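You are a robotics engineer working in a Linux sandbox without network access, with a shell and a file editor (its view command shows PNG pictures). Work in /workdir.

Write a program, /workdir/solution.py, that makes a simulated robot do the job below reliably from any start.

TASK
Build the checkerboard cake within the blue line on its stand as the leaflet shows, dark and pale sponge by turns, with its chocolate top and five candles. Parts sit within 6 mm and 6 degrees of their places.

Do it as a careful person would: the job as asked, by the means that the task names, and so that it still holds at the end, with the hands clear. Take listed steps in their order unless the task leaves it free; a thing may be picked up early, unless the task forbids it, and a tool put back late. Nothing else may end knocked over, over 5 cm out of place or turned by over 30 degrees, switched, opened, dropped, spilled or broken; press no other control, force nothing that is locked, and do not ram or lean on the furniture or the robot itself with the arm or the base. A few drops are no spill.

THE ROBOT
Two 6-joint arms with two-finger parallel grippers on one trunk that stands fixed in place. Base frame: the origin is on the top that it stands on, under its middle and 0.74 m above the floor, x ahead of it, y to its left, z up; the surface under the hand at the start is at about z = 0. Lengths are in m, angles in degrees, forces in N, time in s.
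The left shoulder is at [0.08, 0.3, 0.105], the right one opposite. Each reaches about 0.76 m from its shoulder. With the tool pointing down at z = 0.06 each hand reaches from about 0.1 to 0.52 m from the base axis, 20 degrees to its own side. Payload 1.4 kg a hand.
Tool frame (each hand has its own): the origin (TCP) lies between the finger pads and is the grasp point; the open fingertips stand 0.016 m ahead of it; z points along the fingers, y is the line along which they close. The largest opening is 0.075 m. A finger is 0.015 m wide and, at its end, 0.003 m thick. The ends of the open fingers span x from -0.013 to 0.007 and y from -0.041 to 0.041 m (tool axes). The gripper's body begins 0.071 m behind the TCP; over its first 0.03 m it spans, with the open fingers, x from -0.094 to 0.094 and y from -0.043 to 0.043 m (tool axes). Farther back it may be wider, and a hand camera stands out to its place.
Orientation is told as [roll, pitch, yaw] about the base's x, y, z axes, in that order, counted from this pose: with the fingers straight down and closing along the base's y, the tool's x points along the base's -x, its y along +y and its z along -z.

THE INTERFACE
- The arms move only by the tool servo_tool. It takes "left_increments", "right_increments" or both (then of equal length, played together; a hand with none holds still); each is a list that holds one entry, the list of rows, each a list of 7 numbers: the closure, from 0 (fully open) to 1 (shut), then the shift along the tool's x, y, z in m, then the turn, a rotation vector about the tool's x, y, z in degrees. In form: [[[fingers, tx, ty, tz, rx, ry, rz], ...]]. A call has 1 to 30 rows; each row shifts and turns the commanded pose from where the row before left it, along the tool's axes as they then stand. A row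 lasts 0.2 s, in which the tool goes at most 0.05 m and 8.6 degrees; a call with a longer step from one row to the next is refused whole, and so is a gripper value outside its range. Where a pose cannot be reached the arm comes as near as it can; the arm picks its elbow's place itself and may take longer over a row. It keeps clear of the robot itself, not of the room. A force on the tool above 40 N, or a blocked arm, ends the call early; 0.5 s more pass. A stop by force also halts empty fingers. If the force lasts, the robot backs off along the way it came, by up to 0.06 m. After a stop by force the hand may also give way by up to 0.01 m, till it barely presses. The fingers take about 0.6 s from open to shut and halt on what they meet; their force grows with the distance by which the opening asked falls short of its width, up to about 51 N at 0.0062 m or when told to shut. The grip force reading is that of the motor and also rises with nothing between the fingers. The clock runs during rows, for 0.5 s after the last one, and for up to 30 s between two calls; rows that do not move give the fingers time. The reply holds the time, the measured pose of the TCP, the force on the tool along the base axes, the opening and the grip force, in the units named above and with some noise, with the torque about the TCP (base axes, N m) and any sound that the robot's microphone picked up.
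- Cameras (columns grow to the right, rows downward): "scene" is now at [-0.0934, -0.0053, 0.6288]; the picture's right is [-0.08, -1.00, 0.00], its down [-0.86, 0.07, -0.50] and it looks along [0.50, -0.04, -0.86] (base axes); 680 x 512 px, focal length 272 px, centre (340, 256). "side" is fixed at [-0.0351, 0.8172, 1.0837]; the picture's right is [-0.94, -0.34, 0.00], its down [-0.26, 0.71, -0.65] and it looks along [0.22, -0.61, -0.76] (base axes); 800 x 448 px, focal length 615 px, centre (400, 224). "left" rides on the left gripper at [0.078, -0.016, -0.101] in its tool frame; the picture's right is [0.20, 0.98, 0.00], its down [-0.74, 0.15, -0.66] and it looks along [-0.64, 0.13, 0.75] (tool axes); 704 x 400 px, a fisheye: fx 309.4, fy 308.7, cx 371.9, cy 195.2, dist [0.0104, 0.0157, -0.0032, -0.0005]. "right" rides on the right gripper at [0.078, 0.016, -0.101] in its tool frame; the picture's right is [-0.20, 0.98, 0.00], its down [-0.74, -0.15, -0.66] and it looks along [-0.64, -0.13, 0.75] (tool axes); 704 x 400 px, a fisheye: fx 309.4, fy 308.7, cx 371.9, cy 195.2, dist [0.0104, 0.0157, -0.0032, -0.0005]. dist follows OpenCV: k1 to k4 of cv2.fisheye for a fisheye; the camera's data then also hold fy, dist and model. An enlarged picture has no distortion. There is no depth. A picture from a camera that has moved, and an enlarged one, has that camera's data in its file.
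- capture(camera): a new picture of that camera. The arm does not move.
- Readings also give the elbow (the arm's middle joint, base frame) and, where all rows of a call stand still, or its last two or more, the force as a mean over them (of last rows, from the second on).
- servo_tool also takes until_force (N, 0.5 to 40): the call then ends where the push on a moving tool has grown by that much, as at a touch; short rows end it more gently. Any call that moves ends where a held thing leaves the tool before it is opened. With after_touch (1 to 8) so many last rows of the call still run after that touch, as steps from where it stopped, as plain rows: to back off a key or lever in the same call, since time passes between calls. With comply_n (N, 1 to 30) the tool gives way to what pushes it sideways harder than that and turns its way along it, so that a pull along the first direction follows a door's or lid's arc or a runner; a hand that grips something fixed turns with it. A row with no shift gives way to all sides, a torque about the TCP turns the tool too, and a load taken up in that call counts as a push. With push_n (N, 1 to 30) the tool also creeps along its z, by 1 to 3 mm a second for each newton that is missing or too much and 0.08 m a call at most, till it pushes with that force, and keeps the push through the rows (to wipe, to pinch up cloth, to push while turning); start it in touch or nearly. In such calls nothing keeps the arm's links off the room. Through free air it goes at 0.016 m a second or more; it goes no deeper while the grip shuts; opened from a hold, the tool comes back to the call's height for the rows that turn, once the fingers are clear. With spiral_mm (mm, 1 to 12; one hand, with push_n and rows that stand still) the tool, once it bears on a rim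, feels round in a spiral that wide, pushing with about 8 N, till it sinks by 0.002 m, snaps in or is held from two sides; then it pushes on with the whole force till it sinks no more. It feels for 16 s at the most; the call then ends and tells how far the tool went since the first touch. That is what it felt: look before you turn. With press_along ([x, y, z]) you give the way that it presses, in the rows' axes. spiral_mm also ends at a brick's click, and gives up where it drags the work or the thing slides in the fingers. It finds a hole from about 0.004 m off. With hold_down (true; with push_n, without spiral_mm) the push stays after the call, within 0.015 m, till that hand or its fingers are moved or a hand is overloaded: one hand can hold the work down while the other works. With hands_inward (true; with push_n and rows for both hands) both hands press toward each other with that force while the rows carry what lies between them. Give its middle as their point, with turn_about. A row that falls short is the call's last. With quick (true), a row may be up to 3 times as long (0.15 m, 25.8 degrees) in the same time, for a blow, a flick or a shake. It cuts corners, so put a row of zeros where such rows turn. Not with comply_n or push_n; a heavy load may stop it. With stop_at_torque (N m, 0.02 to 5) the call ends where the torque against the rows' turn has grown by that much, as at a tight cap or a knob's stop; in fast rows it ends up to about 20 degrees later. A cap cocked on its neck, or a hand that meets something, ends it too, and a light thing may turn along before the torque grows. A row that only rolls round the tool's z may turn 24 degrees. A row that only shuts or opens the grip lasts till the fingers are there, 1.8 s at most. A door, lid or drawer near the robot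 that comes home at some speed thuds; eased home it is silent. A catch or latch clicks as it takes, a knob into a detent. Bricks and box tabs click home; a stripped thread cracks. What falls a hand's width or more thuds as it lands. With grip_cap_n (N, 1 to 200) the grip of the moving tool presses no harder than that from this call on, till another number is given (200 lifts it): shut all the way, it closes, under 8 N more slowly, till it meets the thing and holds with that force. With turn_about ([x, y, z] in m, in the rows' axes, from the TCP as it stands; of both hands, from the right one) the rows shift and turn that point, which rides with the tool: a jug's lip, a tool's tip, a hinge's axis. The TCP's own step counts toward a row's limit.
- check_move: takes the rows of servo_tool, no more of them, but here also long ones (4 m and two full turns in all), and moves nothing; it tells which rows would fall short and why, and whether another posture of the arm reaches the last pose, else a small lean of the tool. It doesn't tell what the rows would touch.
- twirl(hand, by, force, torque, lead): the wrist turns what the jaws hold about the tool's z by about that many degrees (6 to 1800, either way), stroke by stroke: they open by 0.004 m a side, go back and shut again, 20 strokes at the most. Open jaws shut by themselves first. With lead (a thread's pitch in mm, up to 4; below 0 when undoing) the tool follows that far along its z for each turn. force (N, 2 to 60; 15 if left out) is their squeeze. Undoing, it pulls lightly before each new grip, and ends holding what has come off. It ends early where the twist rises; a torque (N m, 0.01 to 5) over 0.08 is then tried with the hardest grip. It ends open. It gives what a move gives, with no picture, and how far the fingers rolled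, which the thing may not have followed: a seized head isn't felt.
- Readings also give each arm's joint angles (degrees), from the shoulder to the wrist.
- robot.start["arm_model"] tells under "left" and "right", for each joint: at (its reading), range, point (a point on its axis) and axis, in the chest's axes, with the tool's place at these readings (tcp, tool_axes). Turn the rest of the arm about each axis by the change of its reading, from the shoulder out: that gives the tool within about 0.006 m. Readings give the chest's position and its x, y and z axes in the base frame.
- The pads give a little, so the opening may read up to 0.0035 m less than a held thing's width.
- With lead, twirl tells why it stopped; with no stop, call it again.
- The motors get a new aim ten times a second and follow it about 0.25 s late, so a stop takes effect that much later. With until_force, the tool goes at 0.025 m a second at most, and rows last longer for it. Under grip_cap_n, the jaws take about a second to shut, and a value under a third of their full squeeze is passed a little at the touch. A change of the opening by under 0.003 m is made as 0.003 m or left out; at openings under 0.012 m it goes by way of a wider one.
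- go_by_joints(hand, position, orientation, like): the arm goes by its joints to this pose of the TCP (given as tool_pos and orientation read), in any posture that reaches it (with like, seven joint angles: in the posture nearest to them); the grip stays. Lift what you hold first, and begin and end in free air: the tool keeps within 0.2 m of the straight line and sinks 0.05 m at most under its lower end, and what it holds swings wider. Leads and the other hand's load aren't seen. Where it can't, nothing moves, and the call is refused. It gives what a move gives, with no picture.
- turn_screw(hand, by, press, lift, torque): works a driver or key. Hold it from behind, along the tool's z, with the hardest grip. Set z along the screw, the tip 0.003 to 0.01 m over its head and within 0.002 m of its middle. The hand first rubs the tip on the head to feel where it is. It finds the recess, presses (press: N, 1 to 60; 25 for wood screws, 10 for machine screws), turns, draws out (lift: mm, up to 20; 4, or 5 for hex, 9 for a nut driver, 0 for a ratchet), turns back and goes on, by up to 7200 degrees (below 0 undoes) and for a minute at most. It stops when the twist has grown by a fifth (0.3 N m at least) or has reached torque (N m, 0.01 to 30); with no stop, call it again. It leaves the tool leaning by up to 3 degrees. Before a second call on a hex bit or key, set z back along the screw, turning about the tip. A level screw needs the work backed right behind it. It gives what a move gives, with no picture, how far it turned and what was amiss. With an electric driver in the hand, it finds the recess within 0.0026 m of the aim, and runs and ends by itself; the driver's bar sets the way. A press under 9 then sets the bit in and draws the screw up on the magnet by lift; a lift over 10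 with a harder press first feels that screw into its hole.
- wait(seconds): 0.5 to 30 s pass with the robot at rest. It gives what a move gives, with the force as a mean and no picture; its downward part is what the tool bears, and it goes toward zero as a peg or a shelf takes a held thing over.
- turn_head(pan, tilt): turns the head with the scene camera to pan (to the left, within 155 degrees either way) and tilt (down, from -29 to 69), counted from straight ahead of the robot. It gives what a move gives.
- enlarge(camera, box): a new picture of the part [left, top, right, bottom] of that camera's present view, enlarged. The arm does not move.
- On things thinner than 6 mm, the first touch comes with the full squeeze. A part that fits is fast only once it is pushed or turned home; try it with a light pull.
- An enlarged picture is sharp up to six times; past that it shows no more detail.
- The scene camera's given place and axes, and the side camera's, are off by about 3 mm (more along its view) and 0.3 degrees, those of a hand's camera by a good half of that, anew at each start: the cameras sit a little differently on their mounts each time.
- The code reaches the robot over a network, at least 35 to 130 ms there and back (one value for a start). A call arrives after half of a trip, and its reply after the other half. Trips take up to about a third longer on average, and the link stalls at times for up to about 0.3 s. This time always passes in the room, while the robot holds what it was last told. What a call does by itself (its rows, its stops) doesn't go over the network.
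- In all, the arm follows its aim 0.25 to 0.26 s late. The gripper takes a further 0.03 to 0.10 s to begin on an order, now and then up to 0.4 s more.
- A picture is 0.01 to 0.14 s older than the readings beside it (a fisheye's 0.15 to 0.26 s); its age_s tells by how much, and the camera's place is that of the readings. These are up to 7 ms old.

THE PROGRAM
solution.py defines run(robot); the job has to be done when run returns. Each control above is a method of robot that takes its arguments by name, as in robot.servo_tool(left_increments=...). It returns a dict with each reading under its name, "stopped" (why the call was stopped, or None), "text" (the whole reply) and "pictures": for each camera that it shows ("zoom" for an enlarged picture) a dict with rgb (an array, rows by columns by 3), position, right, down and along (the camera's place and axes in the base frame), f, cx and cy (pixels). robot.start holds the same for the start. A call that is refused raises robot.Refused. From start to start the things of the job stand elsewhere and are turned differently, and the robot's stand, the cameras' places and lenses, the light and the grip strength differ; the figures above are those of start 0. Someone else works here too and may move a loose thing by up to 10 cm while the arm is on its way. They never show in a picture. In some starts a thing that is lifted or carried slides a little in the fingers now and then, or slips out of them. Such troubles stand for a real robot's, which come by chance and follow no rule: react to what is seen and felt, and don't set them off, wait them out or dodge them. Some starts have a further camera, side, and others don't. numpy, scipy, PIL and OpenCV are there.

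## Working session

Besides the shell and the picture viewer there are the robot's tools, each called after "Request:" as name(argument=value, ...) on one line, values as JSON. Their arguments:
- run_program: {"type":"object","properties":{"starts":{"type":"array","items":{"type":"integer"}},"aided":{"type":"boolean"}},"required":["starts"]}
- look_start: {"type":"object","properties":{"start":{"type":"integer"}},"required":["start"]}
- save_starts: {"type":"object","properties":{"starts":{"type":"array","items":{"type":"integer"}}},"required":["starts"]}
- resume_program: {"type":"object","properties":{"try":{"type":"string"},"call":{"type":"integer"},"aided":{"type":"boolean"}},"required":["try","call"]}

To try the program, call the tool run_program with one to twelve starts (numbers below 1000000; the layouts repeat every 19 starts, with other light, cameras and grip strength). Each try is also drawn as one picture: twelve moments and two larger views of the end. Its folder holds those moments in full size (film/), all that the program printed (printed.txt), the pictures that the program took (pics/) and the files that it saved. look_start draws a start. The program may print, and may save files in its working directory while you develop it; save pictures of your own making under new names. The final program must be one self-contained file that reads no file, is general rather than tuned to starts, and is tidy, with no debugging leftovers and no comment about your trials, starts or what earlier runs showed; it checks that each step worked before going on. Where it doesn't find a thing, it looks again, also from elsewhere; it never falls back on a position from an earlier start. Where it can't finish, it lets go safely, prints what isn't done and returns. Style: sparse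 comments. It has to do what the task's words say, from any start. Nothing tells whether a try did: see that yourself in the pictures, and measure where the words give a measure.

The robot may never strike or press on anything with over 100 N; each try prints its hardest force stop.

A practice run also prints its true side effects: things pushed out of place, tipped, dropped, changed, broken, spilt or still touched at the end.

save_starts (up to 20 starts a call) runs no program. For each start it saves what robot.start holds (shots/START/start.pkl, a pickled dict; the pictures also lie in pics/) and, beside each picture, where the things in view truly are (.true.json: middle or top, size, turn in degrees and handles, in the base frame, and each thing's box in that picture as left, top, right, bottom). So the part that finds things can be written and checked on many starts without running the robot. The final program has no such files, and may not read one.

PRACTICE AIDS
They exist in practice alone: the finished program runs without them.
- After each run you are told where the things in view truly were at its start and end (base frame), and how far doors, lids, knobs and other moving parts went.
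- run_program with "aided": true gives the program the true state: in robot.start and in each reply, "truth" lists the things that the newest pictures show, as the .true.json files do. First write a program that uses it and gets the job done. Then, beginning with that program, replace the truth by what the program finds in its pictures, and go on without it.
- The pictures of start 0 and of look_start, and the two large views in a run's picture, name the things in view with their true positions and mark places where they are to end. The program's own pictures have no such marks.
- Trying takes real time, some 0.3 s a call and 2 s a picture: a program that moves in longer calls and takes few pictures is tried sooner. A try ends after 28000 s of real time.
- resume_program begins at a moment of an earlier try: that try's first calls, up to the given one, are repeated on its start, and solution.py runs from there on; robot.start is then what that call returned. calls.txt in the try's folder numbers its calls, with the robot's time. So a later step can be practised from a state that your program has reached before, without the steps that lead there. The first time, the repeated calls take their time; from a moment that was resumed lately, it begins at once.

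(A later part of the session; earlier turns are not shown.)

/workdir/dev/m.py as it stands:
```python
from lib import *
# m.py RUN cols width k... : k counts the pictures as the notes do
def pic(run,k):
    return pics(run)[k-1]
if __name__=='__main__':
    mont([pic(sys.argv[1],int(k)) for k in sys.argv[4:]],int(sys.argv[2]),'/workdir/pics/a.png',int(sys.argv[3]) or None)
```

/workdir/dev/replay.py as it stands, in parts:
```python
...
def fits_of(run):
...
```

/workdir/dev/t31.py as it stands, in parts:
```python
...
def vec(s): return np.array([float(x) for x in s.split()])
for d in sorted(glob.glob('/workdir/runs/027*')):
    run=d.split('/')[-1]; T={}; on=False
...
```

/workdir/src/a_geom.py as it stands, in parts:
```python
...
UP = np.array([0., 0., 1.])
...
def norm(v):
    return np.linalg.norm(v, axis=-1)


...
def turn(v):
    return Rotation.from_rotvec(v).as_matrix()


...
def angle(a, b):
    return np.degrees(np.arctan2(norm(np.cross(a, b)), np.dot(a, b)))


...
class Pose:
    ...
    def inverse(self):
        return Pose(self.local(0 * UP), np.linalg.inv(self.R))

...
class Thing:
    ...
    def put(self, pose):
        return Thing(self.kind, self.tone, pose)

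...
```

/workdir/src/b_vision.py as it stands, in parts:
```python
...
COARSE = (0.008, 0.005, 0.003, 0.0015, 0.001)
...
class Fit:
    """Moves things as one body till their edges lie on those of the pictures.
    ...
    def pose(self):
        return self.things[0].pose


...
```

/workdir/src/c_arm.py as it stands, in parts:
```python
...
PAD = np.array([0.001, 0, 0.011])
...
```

```bash
cd /workdir; cat dev/replay.py | head -50; for d in runs/029_start* runs/028* runs/027*; do awk -v d=$d '/PLAN/{r=($0~/round/)} r&&/ held /{h=$0} r&&/ down /{split(h,a," "); print substr(d,6), a[1],a[2],"q",a[4],"n",a[5], $0}' $d/notes.txt | sed 's/ c[0-9]* p[0-9]*  down/ /' | cut -c1-140; done
```

```text
from m import *
def unpack(t): return Thing(t[0],t[1],Pose(t[2],t[3]))
def fits_of(run):
    L=load(run); n0=0; files=pics(run)
    for e in L:
        if e[1]=='note:fit':
            k=e[2]
            def views(k=k):
                out=[]
                for n,g,p,R,free in k['views']:
                    v=View(loadpic(files[n-1-n0]),g,Pose(p,R)); v.free=np.frombuffer(zlib.decompress(free),np.uint8).reshape(v.free.shape).copy(); out.append(v)
                return out
            yield k['views'][0][0],views,dict(things=[unpack(t) for t in k['things']],others=[unpack(t) for t in k['others']],shift=k['shift'],tilt=k['tilt'],reaches=k['reaches'],jaws=k['jaws'] and Pose(*k['jaws']),squash=k['squash'])
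if __name__=='__main__':
    run,cols,zoom=sys.argv[1],int(sys.argv[2]),float(sys.argv[3]); want=list(map(int,sys.argv[4:])); ims={}
    for n,views,kw in fits_of(run):
        if n in want:
            V=views(); f=Fit(V,**kw); print(n,f.things[0],len(f.things),'q%.2f n%d'%(f.quality,f.count),(f.pose.p-kw['things'][0].pose.p)*1e3)
            sh=[t.put(squashed(kw['jaws'],getattr(f,'squash',1))*t.pose) for t in f.things] if kw['jaws'] else f.things
            for v,i in zip(V,range(9)): ims[n,i]=draw(v,sh,kw['others'],ims.get((n,i)),zoom)
    mont(list(ims.values()),cols,'../pics/a.png')
029_start0 c183 p73 q 0.41 n 24.87  [-1.  -0.5  0.1] 0.38 16.0 | true rel [ 0.  0. 15.] t4
029_start0 c317 p120 q 0.65 n 31.19  [ 1.2 -0.6 -1.3] 3.55 16.0 | true rel [ 1.  0. 14.] t5
029_start0 c332 p125 q 0.73 n 44.42  [-0.3 -1.2 -0.6] 0.99 16.0 | true rel [ 0.  0. 18.] t1
029_start0 c431 p159 q 0.54 n 16.81  [-0.6 -1.8 -2. ] 0.43 17.21 | true rel [ 0. -2. 15.] t1
029_start1 c123 p53 q 0.65 n 34.27  [-1.2 -1.4 -2.1] 0.7 16.7 | true rel [ 0. -1. 14.] t1
029_start11 c127 p54 q 0.64 n 39.21  [ 0.2 -1.4  1.2] 0.95 18.0 | true rel [ 1. -1. 19.] t2
029_start11 c225 p86 q 0.65 n 24.84  [ 1.1 -0.   1.4] 0.31 17.03 | true rel [ 0.  0. 20.] t1
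029_start12 c121 p52 q 0.55 n 31.37  [-0.3 -1.4 -0.2] 0.64 18.79 | true rel [ 0. -1. 18.] t1
029_start12 c219 p86 q 0.68 n 30.04  [-0.9 -0.1 -1.5] 0.23 16.0 | true rel [ 0.  1. 14.] t1
029_start12 c314 p119 q 0.54 n 18.21  [-0.7  1.1 -1.4] 0.51 17.82 | true rel [ 0.  1. 17.] t1
029_start13 c111 p51 q 0.64 n 38.49  [-1.2  0.6 -1.1] 0.46 17.28 | true rel [ 0.  2. 16.] t0
029_start17 c128 p53 q 0.69 n 37.84  [-1.5 -0.6 -0.5] 0.45 17.36 | true rel [-1.  0. 17.] t0
029_start17 c217 p85 q 0.72 n 34.02  [ 0.4 -0.5  2. ] 0.79 16.7 | true rel [ 1. -1. 19.] t1
029_start17 c219 p86 q 0.77 n 32.97  [-0.5 -0.6 -1.9] 0.71 16.99 | true rel [ 0. -1. 16.] t1
029_start17 c303 p118 q 0.54 n 21.0  [-0.3  0.7 -0.1] 0.16 16.0 | true rel [-1.  1. 17.] t1
029_start2 c112 p49 q 0.58 n 36.96  [-0.  -0.3 -1.3] 0.45 16.0 | true rel [ 0.  0. 15.] t1
029_start2 c226 p91 q 0.59 n 27.21  [-0.5 -1.8  0.2] 0.09 18.11 | true rel [ 0. -1. 18.] t0
029_start2 c331 p127 q 0.71 n 38.52  [-0.1 -0.3 -2.3] 0.56 17.47 | true rel [ 0.  0. 15.] t1
029_start3 c133 p58 q 0.53 n 27.01  [-0.4 -0.1  1.3] 1.04 16.91 | true rel [-1.  0. 19.] t1
029_start3 c254 p100 q 0.7 n 25.37  [ 0.4 -0.8 -0.7] 0.49 16.34 | true rel [ 1. -1. 15.] t1
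029_start3 c343 p133 q 0.41 n 11.43  [-0.7  0.3 -2.3] 0.46 16.77 | true rel [-1.  0. 15.] t1
029_start5 c111 p48 q 0.45 n 27.25  [-0.2 -0.9 -1.6] 0.24 16.97 | true rel [ 0.  0. 15.] t1
029_start5 c193 p79 q 0.6 n 30.77  [-1.2 -0.9 -1.3] 0.98 17.27 | true rel [ 1.  0. 15.] t2
029_start5 c293 p114 q 0.52 n 22.85  [-1.  -1.1 -2.5] 0.56 16.0 | true rel [ 0. -1. 13.] t0
029_start7 c127 p54 q 0.45 n 29.07  [-0.7  0.   1.9] 0.57 16.0 | true rel [ 0.  0. 17.] t1
029_start9 c125 p51 q 0.5 n 31.66  [-1.7  0.6 -0.1] 0.94 16.0 | true rel [-1.  1. 16.] t1
029_start9 c218 p84 q 0.7 n 33.41  [0.9 0.3 0.6] 0.38 16.95 | true rel [ 0.  1. 19.] t1
029_start9 c323 p123 q 0.27 n 12.61  [-2.5 -0.6 -0. ] 1.49 16.0 | true rel [-1.  0. 14.] t21
027_start0 c132 p53 q 0.57 n 35.17  [-0.1 -1.3 -2. ] 0.87 16.85 | true rel [ 0.  0. 14.] t1
027_start0 c220 p83 q 0.64 n 32.22  [ 0.8 -1.2  0.2] 0.17 16.0 | true rel [ 2. -1. 16.] t0
027_start0 c318 p115 q 0.51 n 24.11  [-0.4  0.2 -3.4] 0.14 16.0 | true rel [ 0.  1. 13.] t1
027_start0 c320 p116 q 0.43 n 17.17  [-1.  -0.1  0.1] 0.61 16.0 | true rel [ 0.  1. 16.] t1
027_start1 c121 p52 q 0.69 n 47.22  [-1.  -1.8 -3.2] 0.65 16.13 | true rel [ 0. -1. 13.] t1
027_start1 c123 p53 q 0.54 n 32.64  [-0.7 -1.2  1.6] 1.5 16.21 | true rel [ 1.  0. 17.] t1
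027_start11 c123 p52 q 0.41 n 21.72  [ 0.9 -0.7  0.2] 1.25 17.67 | true rel [ 1. -1. 18.] t0
027_start13 c112 p49 q 0.35 n 19.21  [-0.4 -0.7  0.1] 0.1 18.36 | true rel [ 1.  0. 18.] t2
027_start14 c115 p46 q 0.53 n 34.73  [ 0.2 -0.  -1.1] 0.35 16.12 | true rel [ 1.  0. 15.] t0
027_start14 c195 p75 q 0.68 n 30.0  [ 0.2 -0.4  0.3] 0.09 16.14 | true rel [-1.  0. 20.] t0
027_start14 c289 p107 q 0.54 n 21.02  [-0.7 -0.2  0.1] 1.23 16.26 | true rel [-1.  0. 17.] t1
027_start17 c94 p42 q 0.66 n 39.45  [-0.4 -0.5 -0.2] 0.41 16.0 | true rel [-1.  0. 16.] t1
027_start17 c174 p72 q 0.79 n 40.26  [ 0.2 -1.8 -2.7] 0.38 16.29 | true rel [ 0. -1. 14.] t1
027_start17 c252 p101 q 0.49 n 19.3  [ 0.  -1.  -1.3] 1.32 16.59 | true rel [-1.  0. 16.] t1
027_start3 c130 p54 q 0.46 n 20.91  [-1.1  0.2 -2. ] 1.04 16.58 | true rel [-2.  0. 15.] t1
027_start3 c223 p86 q 0.58 n 28.42  [ 0.9 -0.6  0.9] 0.65 16.81 | true rel [ 1.  0. 18.] t1
027_start3 c327 p123 q 0.38 n 15.01  [-0.3  0.5 -0.9] 0.82 19.12 | true rel [-1.  1. 18.] t1
027_start5 c110 p48 q 0.5 n 40.58  [ 0.1 -1.5  0.5] 0.79 16.0 | true rel [ 1.  0. 16.] t0
027_start5 c188 p75 q 0.56 n 24.02  [-1.2  1.2  0.4] 1.82 16.6 | true rel [-1.  0. 17.] t3
027_start5 c272 p106 q 0.32 n 13.7  [-1.3 -0.2 -0.7] 0.54 16.27 | true rel [ 0.  0. 15.] t2
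027_start7 c105 p44 q 0.62 n 41.21  [-0.1  0.8 -2.7] 0.41 16.45 | true rel [ 0.  1. 14.] t0
027_start7 c182 p72 q 0.4 n 13.04  [-0.3 -0.7  0.6] 2.53 16.21 | true rel [ 0.  0. 19.] t6
027_start7 c286 p111 q 0.34 n 11.38  [-0.6 -0.7 -1.1] 0.15 17.37 | true rel [ 0. -1. 17.] t1
027_start8 c105 p45 q 0.53 n 38.31  [-0.1 -0.5  1.8] 0.4 16.5 | true rel [ 0.  0. 18.] t0
027_start8 c185 p74 q 0.7 n 29.32  [ 0.3 -1.7 -0.9] 0.13 16.0 | true rel [ 1. -2. 17.] t1
027_start8 c318 p124 q 0.35 n 13.88  [-0.6  0.  -0.7] 0.56 17.92 | true rel [-1.  0. 17.] t1
027_start9 c167 p65 q 0.6 n 41.66  [-1.4 -0.7 -2.7] 0.44 16.29 | true rel [-1.  0. 13.] t1
```

```bash
cd /workdir/dev; cat > t30.py <<'E'
from replay import *
import re,os
from multiprocessing import Pool
def job(d):
    run=os.path.basename(d); out=[]; r=False; want={}
    for l in open(d+'/notes.txt'):
        if 'PLAN' in l: r='round' in l
        if r and ' down ' in l: want[int(l.split()[1][1:])]=l.split('true rel')[-1].strip()
    for n,views,kw in fits_of(run):
        if n in want and kw['jaws'] and kw['things'][0].kind=='round':
            V=views(); f=Fit(V,**kw); jaws=kw['jaws']; t=kw['things'][0]; res=[]
            for a in (12,-12,22,-22):
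                h=t.put(jaws*Pose(PAD)*Pose(0*UP,turn(np.radians([0,a,0])))*Pose(-PAD)*jaws.inverse()*t.pose)
                g=Fit(V,[h],kw['others'],.001,5.,COARSE,jaws,kw['squash']); res.append((g.quality**2*g.count,g.quality,g.count,angle(g.pose.axis,UP)))
            b=max(res); out.append('%s p%d follow %.1f (q%.2f) best %.1f q%.2f n%d tilt %.0f ratio %.1f  %s'%(run,n,f.quality**2*f.count,f.quality,*b,b[0]/max(f.quality**2*f.count,.1),want.pop(n)))
    return out
with Pool(4) as p:
    for o in p.map(job,sorted(glob.glob('/workdir/runs/029*')+glob.glob('/workdir/runs/027*'))): 
        for l in o: print(l)
E
nproc; time python3 t30.py | awk '$NF!="" {print}' | sort -k13 -n -r | awk '{print}' | cut -c1-130 | sort -t' ' -k13,13nr | head -24
```

```text
2
029_start9 p123 follow 0.9 (q0.27) best 9.3 q0.57 n28 tilt 19 ratio 9.9  [-1.  0. 14.] t21
027_start3 p123 follow 2.1 (q0.38) best 8.3 q0.51 n32 tilt 21 ratio 3.9  [-1.  1. 18.] t1
027_start7 p111 follow 1.4 (q0.34) best 4.9 q0.37 n35 tilt 22 ratio 3.6  [ 0. -1. 17.] t1
029_start0 p73 follow 4.1 (q0.41) best 13.6 q0.55 n44 tilt 13 ratio 3.3  [ 0.  0. 15.] t4
027_start13 p49 follow 2.3 (q0.35) best 6.8 q0.46 n31 tilt 15 ratio 2.9  [ 1.  0. 18.] t2
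027_start11 p52 follow 3.6 (q0.41) best 9.5 q0.51 n35 tilt 13 ratio 2.6  [ 1. -1. 18.] t0
027_start5 p106 follow 1.4 (q0.32) best 3.3 q0.32 n31 tilt 21 ratio 2.4  [ 0.  0. 15.] t2
029_start3 p133 follow 1.9 (q0.41) best 3.8 q0.47 n17 tilt 33 ratio 2.0  [-1.  0. 15.] t1
027_start3 p54 follow 4.5 (q0.46) best 8.1 q0.56 n25 tilt 32 ratio 1.8  [-2.  0. 15.] t1
027_start8 p124 follow 1.7 (q0.35) best 3.0 q0.37 n21 tilt 15 ratio 1.8  [-1.  0. 17.] t1
029_start7 p54 follow 6.0 (q0.45) best 10.0 q0.52 n37 tilt 11 ratio 1.7  [ 0.  0. 17.] t1
027_start0 p115 follow 6.3 (q0.51) best 10.0 q0.60 n28 tilt 2 ratio 1.6  [ 0.  1. 13.] t1
027_start7 p72 follow 2.0 (q0.40) best 3.2 q0.36 n25 tilt 21 ratio 1.6  [ 0.  0. 19.] t6
027_start0 p53 follow 11.3 (q0.57) best 14.8 q0.63 n37 tilt 3 ratio 1.3  [ 0.  0. 14.] t1
029_start0 p159 follow 4.9 (q0.54) best 6.2 q0.58 n18 tilt 4 ratio 1.3  [ 0. -2. 15.] t1
029_start5 p48 follow 5.4 (q0.45) best 6.8 q0.48 n29 tilt 3 ratio 1.3  [ 0.  0. 15.] t1
027_start17 p101 follow 4.7 (q0.49) best 5.5 q0.51 n21 tilt 35 ratio 1.2  [-1.  0. 16.] t1
029_start3 p58 follow 7.6 (q0.53) best 8.2 q0.49 n33 tilt 13 ratio 1.1  [-1.  0. 19.] t1
027_start14 p107 follow 6.1 (q0.54) best 6.3 q0.55 n20 tilt 4 ratio 1.0  [-1.  0. 17.] t1
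027_start14 p46 follow 9.9 (q0.53) best 10.4 q0.55 n34 tilt 4 ratio 1.0  [ 1.  0. 15.] t0
027_start17 p42 follow 17.0 (q0.66) best 16.8 q0.67 n37 tilt 2 ratio 1.0  [-1.  0. 16.] t1
027_start8 p45 follow 10.8 (q0.53) best 11.0 q0.53 n39 tilt 9 ratio 1.0  [ 0.  0. 18.] t0
029_start2 p127 follow 19.6 (q0.71) best 19.0 q0.71 n38 tilt 1 ratio 1.0  [ 0.  0. 15.] t1
029_start5 p114 follow 6.2 (q0.52) best 6.0 q0.51 n22 tilt 4 ratio 1.0  [ 0. -1. 13.] t0
real	0m8.462s
user	0m15.616s
sys	0m0.583s
```

```bash
cd /workdir; grep -n "PLAN\|TROUBLE" runs/029_start12/notes.txt | tail -12 | cut -c1-120; python3 - <<'E'
import re,glob,numpy as np
for d in sorted(glob.glob('/workdir/runs/029*')):
    S=[]
    for l in open(d+'/notes.txt'):
        if '    off [' in l:
            v=[np.array(x.split(),float) for x in re.findall(r'\[([^\]]*)\]',l)]
            if len(v)==3: S.append(np.r_[v[0],v[1],v[2]])
    S=np.array(S); need=S[:,3:9]+S[:,9:]
    print(d[-8:],len(S),'need max',abs(need).max(0).round(1),'p95',np.percentile(abs(need),95,axis=0).round(1),'miss>8mm',(np.linalg.norm(S[:,:3],axis=1)>8).sum(), 'max',np.linalg.norm(S[:,:3],axis=1).max().round())
E
```

```text
724:c586 p226 TROUBLE the candle cannot be lined up
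754:c617 p237 [2879s cpu 70] PLAN candle right 2.28 lean 32.0 None
765:c633 p245 TROUBLE the candle cannot be put in its place as it is held
790:c664 p256 [2984s cpu 78] PLAN candle right 2.38 lean 32.0 None
879:c732 p281 TROUBLE the candle cannot be lined up
903:c764 p292 [3410s cpu 92] PLAN candle left 2.99 lean 36.0 None
965:c812 p314 [3553s cpu 96] PLAN candle right 2.35 lean 32.0 None
1058:c882 p339 TROUBLE the candle cannot be lined up
1080:c913 p350 [4153s cpu 111] PLAN candle right 1.41 lean 28.0 None
1093:c929 p356 TROUBLE the fingers are not around the candle
1113:c955 p365 [4249s cpu 119] PLAN candle right 2.24 lean 28.0 None
1126:c971 p371 TROUBLE the fingers are not around the candle
9_start0 158 need max [0.8 1.1 1.6 1.5 0.5 0.6] p95 [0.6 0.9 1.2 1.2 0.3 0.4] miss>8mm 0 max 6.0
9_start1 35 need max [0.4 1.9 7.7 8.1 2.1 1.4] p95 [0.4 1.1 7.7 8.1 1.4 1. ] miss>8mm 8 max 38.0
_start11 60 need max [0.5 0.8 1.2 1.1 0.8 1. ] p95 [0.4 0.8 0.9 1.  0.5 0.8] miss>8mm 0 max 7.0
_start12 270 need max [1.7 2.3 4.6 2.9 0.9 2. ] p95 [1.5 2.  3.9 2.6 0.7 1.8] miss>8mm 10 max 11.0
_start13 21 need max [0.4 1.  1.1 1.3 0.6 0.7] p95 [0.4 0.9 1.  1.2 0.6 0.6] miss>8mm 0 max 6.0
_start17 120 need max [0.4 0.6 1.4 0.8 0.5 0.6] p95 [0.4 0.5 0.7 0.5 0.4 0.4] miss>8mm 0 max 6.0
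9_start2 158 need max [1.1 1.  2.1 1.1 0.6 1.3] p95 [0.5 0.7 0.9 0.7 0.5 0.7] miss>8mm 1 max 9.0
9_start3 153 need max [1.2 1.2 2.4 1.7 1.2 1.3] p95 [0.5 0.9 2.  1.4 0.7 1.1] miss>8mm 1 max 9.0
9_start4 19 need max [0.3 0.5 1.8 0.7 0.3 0.4] p95 [0.2 0.5 1.7 0.7 0.2 0.3] miss>8mm 0 max 5.0
9_start5 125 need max [0.7 1.3 2.2 1.1 0.8 1.1] p95 [0.4 1.  1.2 0.7 0.6 0.7] miss>8mm 0 max 7.0
9_start7 48 need max [0.5 0.6 1.  1.7 1.3 0.5] p95 [0.3 0.6 0.9 1.5 0.7 0.4] miss>8mm 0 max 5.0
9_start9 79 need max [0.7 0.8 1.8 0.9 0.7 0.5] p95 [0.5 0.6 1.6 0.8 0.5 0.4] miss>8mm 0 max 6.0
```

```bash
cd /workdir; L=$(grep -n "PLAN candle" runs/029_start12/notes.txt | head -1 | cut -d: -f1); sed -n "$((L)),$((L+62))p" runs/029_start12/notes.txt | grep -v " cake \| last \| hole " | cut -c1-170
```

```text
c350 p132 [1907s cpu 35] PLAN candle right 2.36 lean 32.0 None
c353 p133   stand 0.85 78.52 [423.8 -72.3  48.5] | true [417. -70.  34.] t0 miss [ 6.7 -2.3 -5.5]
c354 p134   locate candle 0.72 88.3 [0.9 7.  1.9] [1.2 1. ] [0.3 1.3 1.2] | true [244. -80.  54.] t0 miss [6.1 5.5 1.8]
c355 p134     off [3.4 4.7 8.4] [ 0.1 -0.1 -1.3  0.  -0.1 -0.2] [-0.2 -0.   1.8 -0.2  0.5  0.1]
c356 p134     off [1.1 1.3 3.1] [-0.3 -0.2 -0.3 -0.1  0.5  0.1] [-0.2 -0.1  1.  -0.2  0.4  0. ]
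c358 p136   locate candle 0.82 197.37 [-2.2 -1.4  2.6] [0.9 0.2] [0.3 0.5 0.5] | true [244. -80.  54.] t0 miss [3.7 3.7 4.4]
c359 p136     off [0.3 0.5 0.4] [ 0.1  0.  -0.1 -0.1 -0.2 -0.1] [-0.4 -0.2  0.8 -0.2  0.8  0.1]
c361 p138   locate candle 0.7 164.94 [ 0.1 -0.1  0.4] [0.7 0. ] [0.3 0.5 0.3] | true [244. -80.  54.] t0 miss [3.7 3.4 4.8]
c363 p138   gripped 7.0 24.0
c366 p140   held 0.83 166.76 [-0.4 -1.  -0.3] [0.7 0. ] [0.2 0.6 0.6] 7.0 None | true [245. -80.  82.] t0 miss [3.5 2.7 5.2]
c366 p140   slid 1.45 -0.58
c369 p142   held 0.78 153.46 [-0.  -0.2  0. ] [-0.  -0.1] [0.2 0.3 0.3] 7.0 None | true [467. -71. 213.] t0 miss [ 2.8 -1.5  0.6]
c369 p142  error [-3.9 -0.2 20.4] 0.87 | true rel [-4.1 -0.1 40.8]
c370 p142     off [-1.2 -0.  -0.8] [ 0.1 -0.4  0.8 -0.3 -0.1 -0.2] [-0.3 -0.2  0.8 -0.3  0.7  0.1]
c371 p142     off [-0.6 -0.9 -0.1] [ 0.  -0.6  1.  -0.5 -0.2  0. ] [-0.3 -0.4  1.1 -0.4  0.6  0. ]
c372 p142     off [0.7 0.2 0.1] [-0.   0.1 -0.2 -0.1 -0.  -0.1] [-0.3 -0.6  1.5 -0.6  0.6  0. ]
c373 p142     off [-0.6  0.7 -1.2] [ 0.1 -0.1  0.4 -0.2 -0.  -0.1] [-0.3 -0.6  1.4 -0.6  0.6 -0. ]
c375 p144   held 0.8 158.21 [ 0.   0.1 -0. ] [ 0.9 -0. ] [0.2 0.4 0.4] 7.0 None | true [471. -72. 191.] t1 miss [1.8 0.2 1. ]
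c377 p145   cross 0.77 74.33 gap [-0.3 -0.1 -0.4 -0. ] step [-0.3 -0.1 -0.1] parallax 21.75 None
c377 p145  error [-1.4 -1.1 -1.4] 0.36 | true rel [-0.1 -1.1 18.8]
c378 p145     off [0.7 0.5 0.8] [ 0.1  0.1 -0.2 -0.1 -0.1  0.1] [-0.2 -0.6  1.6 -0.7  0.5 -0. ]
c379 p145     off [-0.8 -0.5  0.3] [-0.1 -0.3  0.4 -0.2  0.2 -0. ] [-0.2 -0.6  1.5 -0.7  0.5  0. ]
c380 p145     off [-0.6  0.  -0.5] [ 0.1  0.   0.1  0.1 -0.1  0. ] [-0.2 -0.7  1.6 -0.8  0.6 -0. ]
c381 p145     off [ 0.1  0.6 -0.9] [ 0.1  0.1  0.1 -0.1 -0.1  0. ] [-0.2 -0.7  1.7 -0.7  0.5  0. ]
c383 p147   held 0.77 156.52 [0. 0. 0.] [0.6 0.1] [0.2 0.3 0.4] 7.0 None | true [471. -70. 192.] t1 miss [ 2.8 -0.5  0.7]
c383 p147  error [-0.6  0.6 -0.7] 0.02 | true rel [-1.1  0.9 19.8]
c384 p147     eased [ 0.1  0.3 -3. ] [ 0.1 -0.1  0.8 -0.6 -0.1 -0.1]
c386 p149   held 0.77 115.02 [-0. -0.  0.] [0.5 0.2] [0.2 0.4 0.4] 7.0 None | true [471. -71. 178.] t1 miss [ 3.1 -0.4  1.1]
c386 p149  down [-0.5 -0.1 -2.8] 0.16 10.0 | true rel [-0.1 -0.1  5.8]
c387 p149     eased [ 0.1  0.6 -0.2] [ 0.   0.1 -0.1 -0.   0.1 -0. ]
c389 p151   held 0.81 108.75 [-0.  0.  0.] [ 0.4 -0.1] [0.2 0.4 0.4] 7.0 None | true [472. -71. 177.] t1 miss [2.4 0.2 0.9]
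c389 p151  down [-0.1  0.4  3. ] 0.23 3.0 | true rel [ 0.9 -0.1  4.8]
c393 p152   seat 0.55 55.4 [-0.   0.   0.6] 0.71 [] | true [471. -71. 172.] t0 miss [ 2.  -0.4 -0.5]
c393 p152 [2036s cpu 39] PLAN candle right 2.26 lean 32.0 None
c396 p153   stand 0.94 32.0 [418.  -71.5  56.7] | true [417. -70.  34.] t0 miss [ 1.  -1.5  2.7]
c397 p154   locate candle 0.74 88.7 [1.9 6.6 1.2] [0.8 1.1] [0.4 1.3 1.2] | true [244.  10.  54.] t0 miss [5.4 8.1 1.2]
c398 p154     off [-1.1  3.9  3.2] [ 0.5  0.2 -0.9  0.3 -0.2 -0.3] [-0.2 -0.7  1.7 -0.8  0.5  0. ]
c399 p154     off [0.1 0.5 0.6] [ 0.   0.1 -0.2  0.1  0.1  0.1] [ 0.1 -0.5  1.2 -0.6  0.3 -0.2]
c401 p156   locate candle 0.83 195.68 [-1.9 -2.6  2.4] [0.8 0.4] [0.3 0.5 0.5] | true [244.  10.  54.] t0 miss [3.4 5.1 3.6]
c402 p156     off [0.6 0.4 0.8] [-0.1 -0.  -0.1 -0.1  0.  -0.1] [ 0.1 -0.5  1.1 -0.5  0.4 -0.2]
c404 p158   locate candle 0.74 167.12 [-0.5  0.   0.7] [ 0.7 -0. ] [0.4 0.4 0.3] | true [244.  10.  54.] t0 miss [2.9 4.9 4.3]
c406 p158   gripped 7.3 9.1
c409 p160   held 0.84 170.54 [-0.5 -1.2  0. ] [ 1.2 -0.3] [0.2 0.6 0.6] 7.3 None | true [245.  10.  80.] t1 miss [3.1 3.4 4.7]
```

```bash
cd /workdir; L=$(grep -n "PLAN candle" runs/029_start12/notes.txt | head -1 | cut -d: -f1); sed -n "$((L+63)),$((L+100))p" runs/029_start12/notes.txt | grep -v " last \| hole " | cut -c1-170
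```

```text
c409 p160   slid 1.45 -0.08
c412 p162   held 0.85 171.56 [ 0.  -0.1 -0.1] [0.3 0.2] [0.2 0.3 0.3] 7.3 None | true [432. -19. 209.] t1 miss [ 2.9 -1.4  0.8]
c412 p162   cake 0.91 135.94 [-0.1 -0.7  0.2] [ 0.7 -0. ] [0.4 0.2 0.3] | true [417. -70.  34.] t0 miss [ 0.4 -1.4 -0.3]
c412 p162  error [-2.4 -0.3 16.2] 0.44 | true rel [-2.6 -0.2 36.8]
c413 p162     off [-1.  -1.7 -4.7] [-0.1 -0.7  2.2 -1.1 -0.1  0.1] [ 0.1 -0.5  1.  -0.6  0.4 -0.2]
c414 p162     off [-0.3 -0.8  1.2] [-0.1 -0.3  0.3 -0.1  0.1  0.1] [ 0.1 -0.9  2.4 -1.2  0.4 -0.1]
c415 p162     off [-0.  -1.4  0.1] [-0.1 -0.3  0.5 -0.2 -0.2 -0.1] [ 0.  -1.1  2.5 -1.3  0.4 -0.1]
c416 p162     off [-0.6  0.2 -0.8] [ 0.  -0.1  0.3 -0.1  0.1  0. ] [ 0.  -1.2  2.5 -1.3  0.3 -0.1]
c418 p164   held 0.86 172.86 [ 0.1 -0.1 -0.1] [0.9 0.1] [0.2 0.3 0.4] 7.3 None | true [434. -21. 191.] t1 miss [2.5 0.4 1.2]
c418 p164   cake 0.9 144.29 [-0.   0.9  0. ] [0.7 0.1] [0.3 0.2 0.2] | true [417. -70.  34.] t0 miss [ 0.3 -0.6 -0.2]
c420 p165   cake 0.87 208.48 [ 3.3 -1.6 -0.7] [-0.2 -0.1] [0.5 0.1 0.8] | true [417. -70.  34.] t0 miss [ 4.  -2.1 -0.9]
c420 p165   cross 0.72 70.21 gap [-0.3 -0.1 -0.3 -0. ] step [-0.3 -0.1 -0.1] parallax 26.11 None
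c420 p165  error [-1.1 -1.6 -1.3] 0.16 | true rel [-0.6 -2.2 18.8]
c421 p165     off [ 0.3 -0.6  0.2] [-0.1  0.2 -0.4  0.3  0.   0. ] [ 0.  -1.2  2.5 -1.3  0.4 -0.1]
c422 p165     off [-0.9 -0.7 -3.4] [ 0.1 -0.   0.7 -0.1 -0.2 -0.2] [-0.  -1.1  2.3 -1.2  0.4 -0.1]
c423 p165     off [-0.8 -0.2 -2.2] [-0.  -0.1  0.6 -0.1  0.3  0.1] [ 0.  -1.1  2.5 -1.3  0.2 -0.2]
c424 p165     off [-1.  -0.9  0.6] [-0.  -0.7  1.1 -0.5  0.  -0.1] [ 0.  -1.2  2.5 -1.3  0.3 -0.2]
c426 p167   held 0.85 168.44 [-0.  -0.  -0.1] [ 0.4 -0.2] [0.2 0.3 0.4] 7.3 None | true [434. -21. 193.] t1 miss [2.  0.8 1.5]
c426 p167   cake 0.88 150.76 [-0.5  0.5  0.4] [0.7 0.2] [0.3 0.2 0.2] | true [417. -70.  34.] t0 miss [-0.1 -0.1  0.1]
c426 p167  error [-0.8 -1.6  0.6] 0.47 | true rel [-0.6 -2.2 20.8]
c427 p167     off [-1.1 -0.2 -3.5] [ 0.  -0.4  1.4 -0.6  0.1  0.1] [-0.  -1.5  2.5 -1.5  0.3 -0.2]
c428 p167     off [-2.3 -1.4 -5.6] [ 0.  -0.3  1.6 -0.3  0.  -0.1] [ 0.  -1.7  2.5 -1.9  0.4 -0.1]
c429 p167     off [-1.6 -2.  -5.5] [-0.1  0.3  0.4  0.5 -0.   0. ] [ 0.  -1.9  2.5 -2.1  0.4 -0.2]
c430 p167     off [-1.7 -0.9 -5. ] [-0.1  0.1  0.7  0.1  0.2 -0. ] [-0.  -1.7  2.5 -1.7  0.4 -0.2]
c432 p169   held 0.85 169.56 [ 0.1 -0.1  0. ] [1.7 0.7] [0.2 0.3 0.4] 7.3 None | true [432. -20. 188.] t2 miss [2.6 0.2 0.7]
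c432 p169   cake 0.87 133.91 [ 0.3 -0.1 -0.3] [0.7 0.1] [0.3 0.2 0.2] | true [417. -70.  34.] t0 miss [ 0.2 -0.2 -0.2]
c432 p169  error [-3.2 -1.3 -4.9] 1.14 | true rel [-2.6 -1.2 15.8]
c433 p169     off [-1.1 -0.2 -5.8] [ 0.  -0.2  1.6 -0.7  0.1 -0. ] [-0.1 -1.6  2.5 -1.7  0.5 -0.2]
```

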